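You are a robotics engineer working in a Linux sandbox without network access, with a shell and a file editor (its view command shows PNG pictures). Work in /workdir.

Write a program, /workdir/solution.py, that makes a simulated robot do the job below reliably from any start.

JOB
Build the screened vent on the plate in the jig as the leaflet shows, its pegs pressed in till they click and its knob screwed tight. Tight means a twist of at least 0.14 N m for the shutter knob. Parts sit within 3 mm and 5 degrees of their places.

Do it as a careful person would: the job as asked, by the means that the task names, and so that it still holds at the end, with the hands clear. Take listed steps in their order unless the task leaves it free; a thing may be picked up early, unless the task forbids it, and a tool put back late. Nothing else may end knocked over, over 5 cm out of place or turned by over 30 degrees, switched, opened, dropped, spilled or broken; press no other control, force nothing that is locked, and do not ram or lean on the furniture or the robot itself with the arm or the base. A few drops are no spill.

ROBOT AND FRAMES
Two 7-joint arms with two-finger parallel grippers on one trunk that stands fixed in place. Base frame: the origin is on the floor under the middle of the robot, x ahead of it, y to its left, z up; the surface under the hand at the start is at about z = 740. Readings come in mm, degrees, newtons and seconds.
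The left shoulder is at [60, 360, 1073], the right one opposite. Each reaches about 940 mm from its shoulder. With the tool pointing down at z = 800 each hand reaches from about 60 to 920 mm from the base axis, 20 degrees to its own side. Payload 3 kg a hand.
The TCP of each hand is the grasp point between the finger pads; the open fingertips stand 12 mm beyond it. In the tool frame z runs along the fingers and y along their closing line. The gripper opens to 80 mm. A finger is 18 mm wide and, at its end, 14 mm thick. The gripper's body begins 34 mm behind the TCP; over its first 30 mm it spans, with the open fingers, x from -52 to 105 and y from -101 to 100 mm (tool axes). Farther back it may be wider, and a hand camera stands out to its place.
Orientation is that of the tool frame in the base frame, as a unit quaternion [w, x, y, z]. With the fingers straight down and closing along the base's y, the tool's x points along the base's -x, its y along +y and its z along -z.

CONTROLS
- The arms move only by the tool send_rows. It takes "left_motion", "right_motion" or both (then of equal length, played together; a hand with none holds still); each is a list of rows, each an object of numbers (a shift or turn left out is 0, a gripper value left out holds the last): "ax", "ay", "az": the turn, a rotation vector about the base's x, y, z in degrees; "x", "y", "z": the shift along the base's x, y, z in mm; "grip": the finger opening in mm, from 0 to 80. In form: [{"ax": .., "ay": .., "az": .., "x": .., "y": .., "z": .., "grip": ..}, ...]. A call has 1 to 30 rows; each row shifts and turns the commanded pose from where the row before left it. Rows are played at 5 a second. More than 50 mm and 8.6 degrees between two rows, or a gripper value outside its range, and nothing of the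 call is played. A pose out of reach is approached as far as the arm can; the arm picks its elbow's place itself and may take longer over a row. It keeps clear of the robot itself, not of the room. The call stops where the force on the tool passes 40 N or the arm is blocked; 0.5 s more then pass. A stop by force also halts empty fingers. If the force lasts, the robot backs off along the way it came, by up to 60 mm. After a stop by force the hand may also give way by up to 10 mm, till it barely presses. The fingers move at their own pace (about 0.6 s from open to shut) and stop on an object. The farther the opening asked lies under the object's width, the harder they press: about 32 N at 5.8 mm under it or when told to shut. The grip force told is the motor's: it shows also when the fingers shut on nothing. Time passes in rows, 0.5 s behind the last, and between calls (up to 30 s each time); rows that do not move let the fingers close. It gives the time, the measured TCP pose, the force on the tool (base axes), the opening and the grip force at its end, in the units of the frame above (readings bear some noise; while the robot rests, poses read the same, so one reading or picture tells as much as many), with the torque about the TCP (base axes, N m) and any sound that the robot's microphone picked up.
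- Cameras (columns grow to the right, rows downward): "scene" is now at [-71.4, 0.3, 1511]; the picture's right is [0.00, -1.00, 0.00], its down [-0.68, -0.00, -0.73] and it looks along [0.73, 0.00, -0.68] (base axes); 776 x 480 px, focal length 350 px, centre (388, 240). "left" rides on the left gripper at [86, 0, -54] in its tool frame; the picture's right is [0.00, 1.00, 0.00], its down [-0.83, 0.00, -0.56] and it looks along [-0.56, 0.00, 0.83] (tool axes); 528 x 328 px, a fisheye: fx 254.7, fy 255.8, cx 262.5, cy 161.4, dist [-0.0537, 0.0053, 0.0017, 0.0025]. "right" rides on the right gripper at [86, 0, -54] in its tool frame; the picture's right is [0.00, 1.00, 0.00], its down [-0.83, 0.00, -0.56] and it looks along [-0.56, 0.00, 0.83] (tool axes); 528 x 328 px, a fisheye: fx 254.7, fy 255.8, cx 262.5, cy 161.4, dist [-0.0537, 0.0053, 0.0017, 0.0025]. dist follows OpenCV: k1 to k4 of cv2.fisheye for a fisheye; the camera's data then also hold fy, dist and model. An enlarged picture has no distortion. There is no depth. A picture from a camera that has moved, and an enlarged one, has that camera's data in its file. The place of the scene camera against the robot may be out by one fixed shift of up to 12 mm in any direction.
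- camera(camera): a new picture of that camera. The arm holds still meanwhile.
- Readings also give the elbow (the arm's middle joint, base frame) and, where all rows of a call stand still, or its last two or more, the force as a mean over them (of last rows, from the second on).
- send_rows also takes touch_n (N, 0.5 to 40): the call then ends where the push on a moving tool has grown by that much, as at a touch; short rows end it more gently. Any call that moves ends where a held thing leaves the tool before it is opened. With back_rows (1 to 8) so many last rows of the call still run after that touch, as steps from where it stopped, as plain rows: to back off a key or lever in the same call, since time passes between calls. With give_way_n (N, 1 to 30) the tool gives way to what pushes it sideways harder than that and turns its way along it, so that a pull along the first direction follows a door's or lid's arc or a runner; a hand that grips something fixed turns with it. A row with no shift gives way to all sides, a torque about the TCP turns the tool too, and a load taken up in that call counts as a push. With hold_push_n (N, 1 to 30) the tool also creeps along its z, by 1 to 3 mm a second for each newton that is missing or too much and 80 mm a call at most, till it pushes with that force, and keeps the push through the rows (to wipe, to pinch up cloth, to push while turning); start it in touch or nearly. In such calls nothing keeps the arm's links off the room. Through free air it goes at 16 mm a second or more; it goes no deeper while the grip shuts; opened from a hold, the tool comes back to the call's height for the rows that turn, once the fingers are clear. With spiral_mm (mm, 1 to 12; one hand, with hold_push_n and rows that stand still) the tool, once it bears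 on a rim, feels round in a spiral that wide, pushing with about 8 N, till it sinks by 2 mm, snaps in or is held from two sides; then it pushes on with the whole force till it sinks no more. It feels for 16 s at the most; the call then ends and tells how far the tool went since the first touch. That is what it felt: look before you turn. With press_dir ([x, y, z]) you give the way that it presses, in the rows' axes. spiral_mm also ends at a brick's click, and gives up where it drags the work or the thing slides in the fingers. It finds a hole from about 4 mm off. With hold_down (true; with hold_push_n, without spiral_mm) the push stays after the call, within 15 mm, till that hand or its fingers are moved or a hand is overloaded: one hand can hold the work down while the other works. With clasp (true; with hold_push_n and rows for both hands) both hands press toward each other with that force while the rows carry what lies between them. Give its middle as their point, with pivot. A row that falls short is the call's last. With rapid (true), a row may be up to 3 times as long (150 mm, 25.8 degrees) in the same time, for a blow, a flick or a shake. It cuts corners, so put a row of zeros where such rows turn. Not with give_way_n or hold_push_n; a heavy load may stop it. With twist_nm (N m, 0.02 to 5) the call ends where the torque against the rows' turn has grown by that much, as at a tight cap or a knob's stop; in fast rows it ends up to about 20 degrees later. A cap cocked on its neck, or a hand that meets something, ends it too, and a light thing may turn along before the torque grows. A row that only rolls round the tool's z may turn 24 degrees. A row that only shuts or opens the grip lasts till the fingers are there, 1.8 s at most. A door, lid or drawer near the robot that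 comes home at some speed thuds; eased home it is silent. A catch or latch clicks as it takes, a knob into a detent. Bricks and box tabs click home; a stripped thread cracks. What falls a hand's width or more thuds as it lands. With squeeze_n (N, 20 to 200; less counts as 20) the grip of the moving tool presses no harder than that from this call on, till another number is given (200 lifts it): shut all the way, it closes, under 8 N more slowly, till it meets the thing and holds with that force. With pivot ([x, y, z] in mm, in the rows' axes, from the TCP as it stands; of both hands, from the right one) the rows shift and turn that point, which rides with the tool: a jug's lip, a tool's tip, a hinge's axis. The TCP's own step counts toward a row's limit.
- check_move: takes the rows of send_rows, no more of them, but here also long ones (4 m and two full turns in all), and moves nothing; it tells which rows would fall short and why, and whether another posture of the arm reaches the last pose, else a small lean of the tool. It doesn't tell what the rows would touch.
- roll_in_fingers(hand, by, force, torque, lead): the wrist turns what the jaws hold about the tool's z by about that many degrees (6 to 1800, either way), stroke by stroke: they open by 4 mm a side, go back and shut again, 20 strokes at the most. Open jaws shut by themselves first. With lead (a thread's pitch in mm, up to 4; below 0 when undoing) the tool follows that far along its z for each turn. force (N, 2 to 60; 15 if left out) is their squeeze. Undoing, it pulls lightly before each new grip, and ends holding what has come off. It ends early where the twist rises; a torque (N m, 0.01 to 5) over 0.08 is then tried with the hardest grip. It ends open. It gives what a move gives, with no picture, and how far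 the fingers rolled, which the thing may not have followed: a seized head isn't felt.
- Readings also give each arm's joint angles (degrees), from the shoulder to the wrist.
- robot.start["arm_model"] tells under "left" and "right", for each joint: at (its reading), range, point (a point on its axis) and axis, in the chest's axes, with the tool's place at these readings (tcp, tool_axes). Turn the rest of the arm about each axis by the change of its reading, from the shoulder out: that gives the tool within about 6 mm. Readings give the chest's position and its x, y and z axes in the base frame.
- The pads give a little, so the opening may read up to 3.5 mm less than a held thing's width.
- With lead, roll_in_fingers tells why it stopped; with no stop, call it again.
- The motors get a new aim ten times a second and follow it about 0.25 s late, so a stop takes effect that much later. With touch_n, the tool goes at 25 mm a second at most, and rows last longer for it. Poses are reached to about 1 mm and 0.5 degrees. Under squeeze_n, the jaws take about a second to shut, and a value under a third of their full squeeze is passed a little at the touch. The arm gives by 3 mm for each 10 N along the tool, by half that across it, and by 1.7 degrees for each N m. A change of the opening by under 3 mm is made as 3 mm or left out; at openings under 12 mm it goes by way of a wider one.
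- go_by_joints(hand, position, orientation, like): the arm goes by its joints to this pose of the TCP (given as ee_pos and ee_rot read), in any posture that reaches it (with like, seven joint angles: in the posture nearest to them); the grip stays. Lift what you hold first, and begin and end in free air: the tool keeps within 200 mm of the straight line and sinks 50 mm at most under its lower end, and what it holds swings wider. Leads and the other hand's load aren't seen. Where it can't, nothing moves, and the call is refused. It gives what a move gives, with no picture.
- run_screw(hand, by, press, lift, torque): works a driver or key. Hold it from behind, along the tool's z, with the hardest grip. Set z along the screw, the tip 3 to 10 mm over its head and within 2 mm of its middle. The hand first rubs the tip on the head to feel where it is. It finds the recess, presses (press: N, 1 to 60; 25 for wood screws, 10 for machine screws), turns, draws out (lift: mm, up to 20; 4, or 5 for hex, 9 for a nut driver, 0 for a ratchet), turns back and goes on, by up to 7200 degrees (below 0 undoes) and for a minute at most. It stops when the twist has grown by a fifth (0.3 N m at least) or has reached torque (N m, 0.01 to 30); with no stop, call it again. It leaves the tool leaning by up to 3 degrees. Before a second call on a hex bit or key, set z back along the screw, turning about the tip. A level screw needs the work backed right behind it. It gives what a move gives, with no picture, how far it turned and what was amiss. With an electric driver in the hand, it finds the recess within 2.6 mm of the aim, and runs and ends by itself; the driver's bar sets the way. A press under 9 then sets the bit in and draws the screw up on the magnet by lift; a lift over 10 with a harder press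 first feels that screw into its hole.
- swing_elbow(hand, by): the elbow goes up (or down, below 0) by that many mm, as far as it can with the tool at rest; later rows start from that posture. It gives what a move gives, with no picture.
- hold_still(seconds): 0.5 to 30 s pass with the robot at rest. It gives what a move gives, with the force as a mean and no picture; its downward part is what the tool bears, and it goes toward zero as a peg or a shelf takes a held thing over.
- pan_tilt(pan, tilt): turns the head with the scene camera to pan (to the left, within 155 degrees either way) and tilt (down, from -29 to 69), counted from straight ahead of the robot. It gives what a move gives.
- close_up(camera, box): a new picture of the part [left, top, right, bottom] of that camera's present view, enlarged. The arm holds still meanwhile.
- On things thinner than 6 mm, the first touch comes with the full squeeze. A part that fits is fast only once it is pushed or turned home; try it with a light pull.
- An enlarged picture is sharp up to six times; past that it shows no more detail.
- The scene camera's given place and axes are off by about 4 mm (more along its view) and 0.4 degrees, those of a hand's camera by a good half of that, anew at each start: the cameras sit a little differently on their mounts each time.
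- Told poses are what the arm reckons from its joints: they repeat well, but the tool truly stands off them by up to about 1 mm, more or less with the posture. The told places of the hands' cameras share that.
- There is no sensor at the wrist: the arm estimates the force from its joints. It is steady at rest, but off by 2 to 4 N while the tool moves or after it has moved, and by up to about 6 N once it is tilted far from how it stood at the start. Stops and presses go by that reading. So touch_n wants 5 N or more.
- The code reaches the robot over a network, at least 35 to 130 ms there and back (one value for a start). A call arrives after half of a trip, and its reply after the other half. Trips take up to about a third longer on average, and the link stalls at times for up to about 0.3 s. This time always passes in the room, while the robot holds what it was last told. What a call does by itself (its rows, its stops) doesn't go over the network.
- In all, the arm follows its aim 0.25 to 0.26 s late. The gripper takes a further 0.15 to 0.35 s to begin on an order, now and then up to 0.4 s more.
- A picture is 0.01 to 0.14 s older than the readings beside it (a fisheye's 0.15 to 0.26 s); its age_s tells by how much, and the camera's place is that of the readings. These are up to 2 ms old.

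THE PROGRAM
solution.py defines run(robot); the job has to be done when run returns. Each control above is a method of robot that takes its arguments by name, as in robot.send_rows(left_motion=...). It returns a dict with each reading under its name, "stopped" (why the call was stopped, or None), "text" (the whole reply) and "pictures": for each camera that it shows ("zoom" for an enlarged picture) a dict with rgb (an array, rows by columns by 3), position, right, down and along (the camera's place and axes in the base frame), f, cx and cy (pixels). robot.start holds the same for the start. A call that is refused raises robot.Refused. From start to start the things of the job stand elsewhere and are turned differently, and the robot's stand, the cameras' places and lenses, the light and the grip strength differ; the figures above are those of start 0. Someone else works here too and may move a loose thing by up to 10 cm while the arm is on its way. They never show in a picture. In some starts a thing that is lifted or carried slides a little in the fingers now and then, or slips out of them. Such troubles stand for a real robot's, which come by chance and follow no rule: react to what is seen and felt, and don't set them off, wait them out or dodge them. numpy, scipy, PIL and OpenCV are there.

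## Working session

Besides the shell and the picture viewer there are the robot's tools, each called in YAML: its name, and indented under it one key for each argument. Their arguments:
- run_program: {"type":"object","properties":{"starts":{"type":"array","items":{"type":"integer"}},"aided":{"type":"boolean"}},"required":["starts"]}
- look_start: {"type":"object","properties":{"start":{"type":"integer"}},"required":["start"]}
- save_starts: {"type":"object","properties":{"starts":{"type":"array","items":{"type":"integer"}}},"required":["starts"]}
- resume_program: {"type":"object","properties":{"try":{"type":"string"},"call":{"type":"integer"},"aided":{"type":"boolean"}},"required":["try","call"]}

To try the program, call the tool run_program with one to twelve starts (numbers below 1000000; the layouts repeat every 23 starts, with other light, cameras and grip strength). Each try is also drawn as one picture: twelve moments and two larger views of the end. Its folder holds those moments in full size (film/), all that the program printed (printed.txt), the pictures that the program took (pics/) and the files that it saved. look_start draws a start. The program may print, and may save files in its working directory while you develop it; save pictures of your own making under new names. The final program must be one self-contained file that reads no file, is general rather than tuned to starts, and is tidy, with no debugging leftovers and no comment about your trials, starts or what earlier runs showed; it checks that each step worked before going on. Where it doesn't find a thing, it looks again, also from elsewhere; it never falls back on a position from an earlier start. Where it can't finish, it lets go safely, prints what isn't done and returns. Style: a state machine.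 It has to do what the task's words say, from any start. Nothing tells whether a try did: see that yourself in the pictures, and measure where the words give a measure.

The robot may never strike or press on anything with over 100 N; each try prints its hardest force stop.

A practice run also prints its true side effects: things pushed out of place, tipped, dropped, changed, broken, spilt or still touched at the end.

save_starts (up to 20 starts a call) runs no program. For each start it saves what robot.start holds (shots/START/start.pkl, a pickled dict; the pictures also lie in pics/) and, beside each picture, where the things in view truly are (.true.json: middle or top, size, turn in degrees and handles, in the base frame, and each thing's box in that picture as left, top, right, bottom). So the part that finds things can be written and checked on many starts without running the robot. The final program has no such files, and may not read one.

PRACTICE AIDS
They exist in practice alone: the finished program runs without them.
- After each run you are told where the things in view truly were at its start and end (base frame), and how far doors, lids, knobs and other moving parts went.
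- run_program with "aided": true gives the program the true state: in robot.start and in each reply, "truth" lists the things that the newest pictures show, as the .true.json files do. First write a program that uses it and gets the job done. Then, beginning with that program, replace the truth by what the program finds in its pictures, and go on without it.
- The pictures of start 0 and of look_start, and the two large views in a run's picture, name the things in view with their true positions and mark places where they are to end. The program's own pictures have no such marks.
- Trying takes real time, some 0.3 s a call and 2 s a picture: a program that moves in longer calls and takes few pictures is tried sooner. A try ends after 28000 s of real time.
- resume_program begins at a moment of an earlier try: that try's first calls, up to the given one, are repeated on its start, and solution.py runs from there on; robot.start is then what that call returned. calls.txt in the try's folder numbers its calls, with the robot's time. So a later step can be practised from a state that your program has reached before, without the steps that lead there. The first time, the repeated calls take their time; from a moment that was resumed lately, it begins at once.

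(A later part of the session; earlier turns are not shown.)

run_program:
  starts: [14,15,16,17,18,19]
  aided: true

```text
start 14: the program ran to its end; ended at 672 s after 321 calls; force stops 0; side effects: none; picture: runs/031_start14/film.png
truly, at the start (base frame, mm): insect screen middle [810.0, 188.0, 756.0], turned 0.0 degrees; slotted shutter middle [793.0, 361.0, 759.0], turned -88.0 degrees; rebated guide middle [768.0, -341.0, 749.0], turned 179.0 degrees; rebated guide middle [602.0, -240.0, 749.0], turned 79.0 degrees; headed peg middle [584.0, 124.0, 747.0], turned 143.0 degrees; headed peg middle [559.0, 65.0, 747.0], turned 167.0 degrees; headed peg middle [680.0, 266.0, 747.0], turned 80.0 degrees; headed peg middle [718.0, -151.0, 754.0], turned -174.0 degrees; shutter knob middle [564.0, -39.0, 758.0], turned 77.0 degrees
truly, at the end (base frame, mm): insect screen middle [810.0, -31.0, 765.0], turned -90.0 degrees; slotted shutter middle [809.0, -31.0, 779.0], turned -90.0 degrees; rebated guide middle [768.0, -341.0, 749.0], turned 179.0 degrees; rebated guide middle [602.0, -240.0, 749.0], turned 79.0 degrees; headed peg middle [584.0, 124.0, 747.0], turned 143.0 degrees; headed peg middle [559.0, 65.0, 747.0], turned 167.0 degrees; headed peg middle [680.0, 266.0, 747.0], turned 80.0 degrees; headed peg middle [718.0, -151.0, 754.0], turned -174.0 degrees; shutter knob middle [564.0, -39.0, 758.0], turned 77.0 degrees
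clearing the room round the jig: the peg cannot be taken where it lies
clearing the room round the jig: the peg cannot be taken where it lies
clearing the room round the jig: the peg cannot be taken where it lies
clearing the room round the jig: the peg cannot be taken where it lies
clearing the room round the jig: the peg cannot be taken where it lies
clearing the room round the jig: the peg cannot be taken where it lies
clearing the room round the jig: the peg cannot be taken where it lies
clearing the room round the jig: the peg cannot be taken where it lies
clearing the room round the jig: the peg cannot be taken where it lies
Not done: clearing the room round the jig, the far guide, the near guide, the pegs, the knob, tightening the knob, the last check

start 15: the program ran to its end; ended at 1565 s after 724 calls; force stops 0; side effects: none; picture: runs/031_start15/film.png
truly, at the start (base frame, mm): insect screen middle [810.0, 138.0, 756.0], turned 0.0 degrees; slotted shutter middle [771.0, 284.0, 759.0], turned 169.0 degrees; rebated guide middle [806.0, -263.0, 749.0], turned 4.0 degrees; rebated guide middle [738.0, -390.0, 749.0], turned 33.0 degrees; headed peg middle [670.0, 97.0, 747.0], turned 158.0 degrees; headed peg middle [600.0, 76.0, 747.0], turned -86.0 degrees; headed peg middle [914.0, -367.0, 747.0], turned -137.0 degrees; headed peg middle [595.0, 3.0, 747.0], turned 56.0 degrees; shutter knob middle [622.0, -187.0, 758.0], turned 79.0 degrees; vent plate middle [810.0, -80.0, 760.0], turned -90.0 degrees
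truly, at the end (base frame, mm): insect screen middle [810.0, -81.0, 765.0], turned 90.0 degrees; slotted shutter middle [810.0, -81.0, 779.0], turned -90.0 degrees; rebated guide middle [770.0, -80.0, 777.0], turned 90.0 degrees; rebated guide middle [850.0, -80.0, 777.0], turned -90.0 degrees; headed peg middle [853.0, 5.0, 777.0], turned 109.0 degrees; headed peg middle [767.0, -166.0, 777.0], turned -127.0 degrees; headed peg middle [767.0, 4.0, 777.0], turned -159.0 degrees; headed peg middle [853.0, -165.0, 777.0], turned -119.0 degrees; shutter knob middle [810.0, -81.0, 797.0], turned 80.0 degrees
The vent is built.

start 16: the program ran to its end; ended at 1659 s after 785 calls; force stops 1, the hardest at 40 N; side effects: none; picture: runs/031_start16/film.png
truly, at the start (base frame, mm): insect screen middle [810.0, 188.0, 756.0], turned 0.0 degrees; slotted shutter middle [794.0, 268.0, 765.0], turned 21.0 degrees; rebated guide middle [631.0, -239.0, 749.0], turned 103.0 degrees; rebated guide middle [826.0, -411.0, 749.0], turned -32.0 degrees; headed peg middle [600.0, 124.0, 747.0], turned 133.0 degrees; headed peg middle [713.0, 125.0, 747.0], turned 2.0 degrees; headed peg middle [636.0, 217.0, 747.0], turned 161.0 degrees; headed peg middle [631.0, -36.0, 747.0], turned -172.0 degrees; shutter knob middle [680.0, 148.0, 758.0], turned 146.0 degrees; vent plate middle [810.0, -30.0, 760.0], turned -90.0 degrees
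truly, at the end (base frame, mm): insect screen middle [810.0, -30.0, 765.0], turned -90.0 degrees; slotted shutter middle [810.0, -31.0, 779.0], turned -90.0 degrees; rebated guide middle [850.0, -30.0, 777.0], turned -90.0 degrees; rebated guide middle [770.0, -30.0, 777.0], turned 90.0 degrees; headed peg middle [853.0, -115.0, 777.0], turned -113.0 degrees; headed peg middle [853.0, 55.0, 777.0], turned -160.0 degrees; headed peg middle [767.0, 55.0, 777.0], turned -169.0 degrees; headed peg middle [767.0, -115.0, 777.0], turned -11.0 degrees; shutter knob middle [810.0, -31.0, 797.0], turned -168.0 degrees
the knob: the knob does not go onto the stud
The vent is built.

start 17: the program ran to its end; ended at 1396 s after 684 calls; force stops 0; side effects: none; picture: runs/031_start17/film.png
truly, at the start (base frame, mm): insect screen middle [810.0, 288.0, 756.0], turned 0.0 degrees; slotted shutter middle [675.0, 341.0, 751.0], turned 97.0 degrees; rebated guide middle [743.0, -123.0, 749.0], turned 0.0 degrees; rebated guide middle [808.0, -299.0, 749.0], turned 28.0 degrees; headed peg middle [581.0, 55.0, 747.0], turned 174.0 degrees; headed peg middle [525.0, -110.0, 747.0], turned -153.0 degrees; headed peg middle [605.0, 214.0, 747.0], turned 126.0 degrees; headed peg middle [670.0, -57.0, 747.0], turned -88.0 degrees; shutter knob middle [739.0, 222.0, 758.0], turned -89.0 degrees; vent plate middle [810.0, 70.0, 760.0], turned -90.0 degrees
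truly, at the end (base frame, mm): insect screen middle [810.0, 70.0, 765.0], turned -90.0 degrees; slotted shutter middle [810.0, 70.0, 779.0], turned -90.0 degrees; rebated guide middle [850.0, 70.0, 777.0], turned -90.0 degrees; rebated guide middle [770.0, 70.0, 777.0], turned 90.0 degrees; headed peg middle [767.0, 155.0, 777.0], turned -164.0 degrees; headed peg middle [853.0, -15.0, 777.0], turned -180.0 degrees; headed peg middle [767.0, -15.0, 777.0], turned -179.0 degrees; headed peg middle [853.0, 155.0, 777.0], turned 112.0 degrees; shutter knob middle [810.0, 70.0, 797.0], turned -84.0 degrees
The vent is built.

start 18: the program ran to its end; ended at 1354 s after 650 calls; force stops 0; side effects: none; picture: runs/031_start18/film.png
truly, at the start (base frame, mm): insect screen middle [810.0, 288.0, 756.0], turned 0.0 degrees; slotted shutter middle [879.0, 409.0, 761.0], turned 6.0 degrees; rebated guide middle [791.0, -118.0, 749.0], turned 2.0 degrees; rebated guide middle [845.0, -187.0, 749.0], turned 176.0 degrees; headed peg middle [693.0, 370.0, 747.0], turned 122.0 degrees; headed peg middle [822.0, 236.0, 749.0], turned -83.0 degrees; headed peg middle [655.0, -44.0, 747.0], turned -96.0 degrees; headed peg middle [624.0, 164.0, 747.0], turned 131.0 degrees; shutter knob middle [749.0, -292.0, 758.0], turned -68.0 degrees; vent plate middle [810.0, 70.0, 760.0], turned -90.0 degrees
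truly, at the end (base frame, mm): insect screen middle [810.0, 70.0, 765.0], turned -90.0 degrees; slotted shutter middle [810.0, 69.0, 779.0], turned -90.0 degrees; rebated guide middle [850.0, 70.0, 777.0], turned -90.0 degrees; rebated guide middle [770.0, 70.0, 777.0], turned 90.0 degrees; headed peg middle [853.0, 155.0, 777.0], turned 86.0 degrees; headed peg middle [853.0, -15.0, 777.0], turned -64.0 degrees; headed peg middle [767.0, -15.0, 777.0], turned -180.0 degrees; headed peg middle [767.0, 155.0, 777.0], turned -171.0 degrees; shutter knob middle [810.0, 69.0, 797.0], turned -67.0 degrees
clearing the room round the jig: the fingers missed the peg
clearing the room round the jig: the fingers missed the peg
The vent is built.

start 19: the program ran to its end; ended at 2262 s after 884 calls; force stops 0; side effects: none; picture: runs/031_start19/film.png
truly, at the start (base frame, mm): insect screen middle [810.0, 188.0, 756.0], turned 0.0 degrees; slotted shutter middle [842.0, 358.0, 758.0], turned -136.0 degrees; rebated guide middle [797.0, -227.0, 749.0], turned -7.0 degrees; rebated guide middle [734.0, -381.0, 749.0], turned 21.0 degrees; headed peg middle [605.0, -115.0, 747.0], turned 84.0 degrees; headed peg middle [562.0, -25.0, 747.0], turned -146.0 degrees; headed peg middle [643.0, 21.0, 747.0], turned -151.0 degrees; headed peg middle [611.0, 82.0, 747.0], turned -156.0 degrees; shutter knob middle [700.0, 46.0, 758.0], turned -18.0 degrees; vent plate middle [810.0, -30.0, 760.0], turned -90.0 degrees
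truly, at the end (base frame, mm): insect screen middle [810.0, -31.0, 765.0], turned -90.0 degrees; slotted shutter middle [810.0, -30.0, 779.0], turned 90.0 degrees; rebated guide middle [771.0, -30.0, 777.0], turned 90.0 degrees; rebated guide middle [850.0, -30.0, 777.0], turned -90.0 degrees; headed peg middle [853.0, 55.0, 777.0], turned 119.0 degrees; headed peg middle [767.0, -115.0, 777.0], turned -167.0 degrees; headed peg middle [767.0, 54.0, 795.0], turned -147.0 degrees; headed peg middle [853.0, -115.0, 777.0], turned -107.0 degrees; shutter knob middle [480.0, 56.0, 758.0], turned -18.0 degrees
the pegs: the peg could not be taken
the pegs: the peg could not be taken
the pegs: the peg could not be taken
the pegs: the peg could not be taken
the pegs: the peg could not be taken
the pegs: the peg could not be taken
the pegs: the peg could not be taken
the pegs: the peg could not be taken
Not done: the pegs, the knob, tightening the knob, the last check
```

```bash
cd /workdir && dev/st 031_start19; dev/st 031_start16; dev/st 031_start14;  dev/lg 031_start14 170 215 | cut -c1-200 | grep -E "seen|plan_push|tight|=|TROUBLE" | head -12
```

```text
031_start19: 0:SURVEY 94:SCREEN 116 129 134:SHUTTER 157 163:CLEAR 184 184:FAR_GUIDE 211 218:NEAR_GUIDE 256 261:PEGS 284 295 300 321 334 340 385 397 402 [T463] 464 [T514] 515 [T567] 568 [T619] 620 [T671] 672 [T722] 723 [T774] 775 [T826] 827 
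031_start16: 0:SURVEY 80:SCREEN [F116] 128 143 148:SHUTTER 169 195 201:CLEAR 220 228 248 248:FAR_GUIDE 274 281:NEAR_GUIDE 322 327:PEGS 353 365 370 415 427 433 475 487 493 534 545 550 550:KNOB [T576] 582 612 618:TIGHTEN 738:CHECK 753 
031_start14: 0:SURVEY [J121] [J132] 158:SCREEN 187 201 206:SHUTTER 231 236:CLEAR [T279] 280 [T284] 285 [T289] 290 [T294] 295 [T299] 300 [T304] 305 [T309] 310 [T314] 315 [T319] 
 171 = see_thing Fit 0.75/0.73 <811.0 188.0 752.5 y-0.1> 
 173 = see_thing Fit 0.75/0.74 <811.1 188.0 752.6 y-0.2> 
 179 = see_thing Fit 0.23/0.84 <809.9 -30.9 768.0 y-0.2> 
 181 = see_thing Fit 0.20/0.90 <810.5 -31.2 767.6 y-0.2> 
 183 = see_thing Fit 0.19/0.94 <810.6 -31.3 767.4 y-0.1> 
 213 seen Fit 0.73/0.75 <794.7 359.5 747.7 y-268.3 z[0.01, 0.09, 1.0]> both Fit 0.66/0.69 <794.5 359.7 746.6 y-268.3 z[0.03, 0.09, 0.99]> [793.0, 361.0, 759.0] yaw-88.0 tilt6 [740.0, 779.0]
 213 tight 0.0
 213 = plan_direct Plan 3.5 left g<49.4 0.0 15.7 y0.0 z[-0.5, 0.0, -0.87]> op63 goal<809.4 -30.9 768.0 y-269.9> 
```

```bash
cd /workdir && wc -l src/*.py && cat dev/harness.py dev/core.py dev/lg dev/st
```

```text
  180 src/a_geometry.py
  153 src/b_shapes.py
  169 src/c_vision.py
  248 src/d_arms.py
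  302 src/e_bench.py
  117 src/f_grasps.py
  311 src/g_handling.py
  420 src/h_job.py
 1900 total
"""dev only: logs calls, draws fits, saves state for resume"""
import sys,time,pickle,os,traceback,contextlib
import core
from core import *
LOG=open('log.txt','w',buffering=1); N=[0]; DRAWN=[]; DEPTH=[0]; TRUTH=[None]
def log(*a): print('%4d'%N[0],' '*DEPTH[0],*a,file=LOG)
core.log=log
def fmt(a):
    if isinstance(a,np.ndarray):
        if a.shape==(4,4): return '<%.1f %.1f %.1f y%.1f z%s>'%(*a[:3,3],heading(a[:3,1])-90,np.round(a[:3,2],2).tolist())
        return str(np.round(a,1).tolist()) if a.size<7 else 'arr'
    if isinstance(a,Thing): return a.shape.name+fmt(a.pose)
    if isinstance(a,Shape): return a.name
    if isinstance(a,Hand): return a.side
    if isinstance(a,Fit): return 'Fit %.2f/%.2f %s'%(a.score,a.share,fmt(a.pose))
    if isinstance(a,Plan): return 'Plan %.1f %s g%s op%.0f goal%s'%(a.cost,fmt(a.hand),fmt(a.grasp),a.opening,fmt(a.goal))
    if isinstance(a,(float,np.floating)): return '%.2f'%a
    if isinstance(a,(bool,np.bool_,int,str,type(None))): return str(a)
    if isinstance(a,(list,tuple)) and len(a)<4 and type(a) in (list,tuple): return '['+', '.join(map(fmt,a))+']'
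    return '.'
class Proxy:
    def __init__(s,r): s.r=r; s.start=r.start; s.Refused=r.Refused
    def __getattr__(s,n):
        if n.startswith('__') or n=='r': raise AttributeError(n)
        def f(**k):
            N[0]+=1; r=getattr(s.r,n)(**k)
            if n!='close_up':
                h='left' if 'left_motion' in k or k.get('hand')=='left' else 'right'
                o={a:b for a,b in k.items() if not a.endswith('motion')}
                extra=[l for l in r['text'].split('\n') if not l.startswith(('left_','right_','clock','chest','head','left joints','right joints')) and l.strip()]
                if o or r['stopped'] or any(w in r['text'] for w in ('heard','click','thud','crack','short')) or VERBOSE:
                    log('  >',n,h,len(k.get(h+'_motion',[])),o,r[h+'_ee_pos'],'F',r[h+'_contact_force'],'T',r[h+'_torque'],'gap',r[h+'_finger_gap'],' | '.join(extra)[:260])
            if 'heard' in r['text'] and not SEEN: SEEN.append(1); log('KEYS',{k:v for k,v in r.items() if not k.startswith(('left','right','chest','text','truth','pictures'))})
            if r.get('truth'): TRUTH[0]=r['truth']
            return r
        return f
VERBOSE=False; SEEN=[]
def trace(owner,names):
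    for n in names.split():
        def mk(f,n):
            def g(*a,**k):
                args=' '.join(fmt(x) for x in list(a)+list(k.values()) if fmt(x)!='.'); t0=time.process_time()
                if n.lower() not in QUIET: log(n,args)
                DEPTH[0]+=1
                try: r=f(*a,**k)
                finally: DEPTH[0]-=1
                if r is not None and fmt(r)!='.': log(' =',n if n in QUIET else '',fmt(r),'(%.0fs)'%(time.process_time()-t0) if time.process_time()-t0>4 else '')
                return r
            return g
        if hasattr(owner,n): setattr(owner,n,mk(getattr(owner,n),n))
QUIET=set('recognise plan_direct plan_by_stages see_held see_thing'.split())
_fit=core.fit
def fit2(shape,start,views,blockers=NOTHING,*a,**k):
    F=_fit(shape,start,views,blockers,*a,**k)
    for v in views:
        b=v.__dict__.setdefault('best',{})
        if shape.name not in b or F.score>b[shape.name][1].score: b[shape.name]=(shape,F,blockers)
    return F
core.fit=fit2
_init=View.__init__
def flush(keep=0):
    os.makedirs('v',exist_ok=True)
    while len(DRAWN)>keep:
        n,v=DRAWN.pop(0); im=rgb_of(v); txt=str(n)
        for sh,F,bl in v.__dict__.get('best',{}).values(): draw(im,v,sh,F.pose,blockers=bl); txt+=' %s %.2f'%(sh.name[:3],F.score)
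        cv2.imwrite('v/%04d.jpg'%n,label(im,txt)[...,::-1])
        if v.tool is not None: pickle.dump(dict(rgb=rgb_of(v),f=v.f,cx=v.centre[0],cy=v.centre[1],camera=v.camera,tool=v.tool,blockers=(v.blockers.middle,v.blockers.axes,v.blockers.half),best={k:(F.pose,F.score) for k,(s,F,b) in v.__dict__.get('best',{}).items()},truth=v.truth),open('v/%04d.pkl'%n,'wb')) if KEEP else None
KEEP=True
def init2(s,*a,**k): _init(s,*a,**k); s.truth=TRUTH[0]; DRAWN.append((N[0],s)); flush(12)
View.__init__=init2
class P(pickle.Pickler):
    def persistent_id(s,o): return ('S',o.name) if isinstance(o,Shape) else ('R',) if isinstance(o,Proxy) else None
def save(job): P(open('state%d.pkl'%N[0],'wb')).dump(job)
def load(path,n,robot):
    class U(pickle.Unpickler):
        def persistent_load(s,i): return robot if i[0]=='R' else getattr(core,i[1].upper())
    N[0]=n; return U(open('/workdir/runs/%s/state%d.pkl'%(path,n),'rb')).load()
trace(Bench,'measure recognise adopt search sweep survey locate')
trace(Hand,"calibrate"); trace(Handling,"plan_push push plan_direct plan_by_stages see_thing plan_at pick set_down let_go line_up fetch"); core.fmt=fmt
@contextlib.contextmanager
def session():
    try: yield
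    except Exception: log(traceback.format_exc()); print(traceback.format_exc()[-600:])
    finally: flush()
def truth(name,near=None):
    L=[t for t in TRUTH[0] or [] if name in t['name']]
    if not L: return None
    t=min(L,key=lambda t:np.linalg.norm(np.array(t['centre'])-near)) if near is not None else L[0]
    return '%s yaw%s tilt%s %s'%(t['centre'],t['yaw'],t['tilt'],t['foot_top_z'])
core.truth=truth
def again(j,f,*a):
    for k in range(3):
        try: return f(*a)
        except Trouble as e:
            log('TROUBLE',e)
            for h in j.bench.hands:
                if h.part and h.gap>5: raise
                if h.part:
                    p=h.part; h.part=None; h.move(raised(h.aim,40),12); h.grip(80)

_step=Job.step
def step(s,state):
    s.now=state; log('STATE',state.name); save(s); return _step(s,state)
Job.step=step
def go(robot,run=None,n=None):
  with session():
    if run: j=load(run,n,Proxy(robot)); j.bench.link.readings=robot.start; j.work(j.now)
    else: Job(Proxy(robot)).work()
def twist_test():
    "after tightening: log torque against angle"
    _t=Job.tighten
    def t(j):
        r=_t(j); part=j.knob.part; plan=j.plan_strokes(pose(part.pose[:3,3]*[1,1,0]+Z*(j.jig.pose[2,3]+SHUTTER_THICK))); h=plan.hand
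        j.bench.travel(h,raised(plan.goal@plan.grasp,HOVER)); view=h.look(part.boxes.grown(60).corners())
        axis=j.handling.see_thing(view,part,plan.goal).pose[:3,3]; h.grip(plan.opening); h.shift(view.tool,pose(axis)@plan.grasp,5,touch_n=9); h.grip(0); t0=h.tool
        for by in [0]+[1.5]*6+[4]*8+[-4]*3:
            h.follow([turned(h.aim,-Z*by,axis)],turn_pace=3,rest=3); h.look(square(axis,40)); h.play([{}]*2)
            log('tw',round(apart(t0,h.tool)[1],1),h.reading('torque'),h.reading('finger_force'),h.gap,truth('knob'),truth('shutter'),j.bench.link.readings.get('heard'))
        h.grip(plan.opening); h.move(raised(h.aim,HOVER),12); return r
    Job.tighten=t
import glob as _g
for _f in sorted(_g.glob('/workdir/src/[a-z]_*.py')): exec(compile(open(_f).read(),_f,'exec'))
import pickle
def W(n,im): cv2.imwrite(n,np.ascontiguousarray(im[...,::-1]))
def rgb_of(v): return v.shade.astype('u1')
def draw(im,view,shape,t,col=(255,0,0),blockers=NOTHING):
    p,w=view.outline(shape,t,blockers)
    for u in view.project(p): cv2.circle(im,(int((u[0]-.5)*16),int((u[1]-.5)*16)),14,col,-1,cv2.LINE_AA,4)
    return im
def tile(ims,cols,size=None):
    if size: ims=[cv2.resize(i,(int(i.shape[1]*size/i.shape[0]),size),interpolation=cv2.INTER_AREA) for i in ims]
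    H=max(i.shape[0] for i in ims); Wd=max(i.shape[1] for i in ims); M=np.zeros((H*((len(ims)+cols-1)//cols),Wd*cols,3),'u1')
    for k,i in enumerate(ims): M[k//cols*H:k//cols*H+i.shape[0],k%cols*Wd:k%cols*Wd+i.shape[1]]=i
    return M
def label(im,s): cv2.putText(im,s,(4,18),0,0.6,(0,0,255),2); return im
def show(t): return '%7.1f %7.1f %6.1f yaw %6.1f z:%s'%(*t[:3,3],heading(t[:3,0]),np.round(t[:3,2],3))
def campose(z): return pose(z['position'],np.column_stack([z['right'],z['down'],z['along']]))
def calib(zs):
    V=[View(z,np.eye(4)) for z in zs]; sh=finger_shape(80)
    F=max((fit(sh,pose(p),V,freedom=(3,3,4,.25,.25,.25),reach=1.5) for p in itertools.product((-2.5,0,2.5),(-2.5,0,2.5),(-5,0,5))),key=lambda f:f.score)
    return inverse(fit(sh,F.pose,V,freedom=(3,3,4,.25,.25,.25),reach=.8).pose)
def mkview(z,C=np.eye(4)):
    cam=campose(z)
    if 'tool' not in z: return View(z,cam)
    T=cam@inverse(CAMERA_MOUNT); return View(z,cam@C,(finger_boxes(z['gap']).grown(.7)+PALM[:2]).at(T),T)
np.set_printoptions(suppress=True,linewidth=160)
#!/bin/bash
# lg RUN [from] [to]
cat /workdir/runs/$1*/log.txt | awk -v a=${2:-0} -v b=${3:-99999} '($1+0>=a && $1+0<=b) || $1+0==0' | grep -v -E "locate | joints |swing_elbow|measure |=  True|fetch |line_up |^ +[0-9]+ += +Plan|^    [a-z~]|^ +[~^]" | sed -e 's/ z\[-\?0.0, -\?0.0, 1.0\]//g' -e 's/send_rows //' -e 's/  */ /g' | cut -c1-${W:-190}
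#!/bin/bash
# st RUN : states and troubles
for d in /workdir/runs/$1*; do echo -n "$(basename $d): "; grep -E "STATE|TROUBLE|go_by_joints|Traceback|its limit" $d/log.txt | awk '{ if ($2=="STATE") { if ($3!=p) printf "%s:%s ",$1,$3; else printf "%s ",$1; p=$3 } else if ($2=="TROUBLE") printf "[T%s] ",$1; else if ($0~/its limit/) printf "[F%s] ",$1; else if ($0~/Traceback/) printf "[CRASH] "; else printf "[J%s] ",$1 } END{print ""}'; done
```

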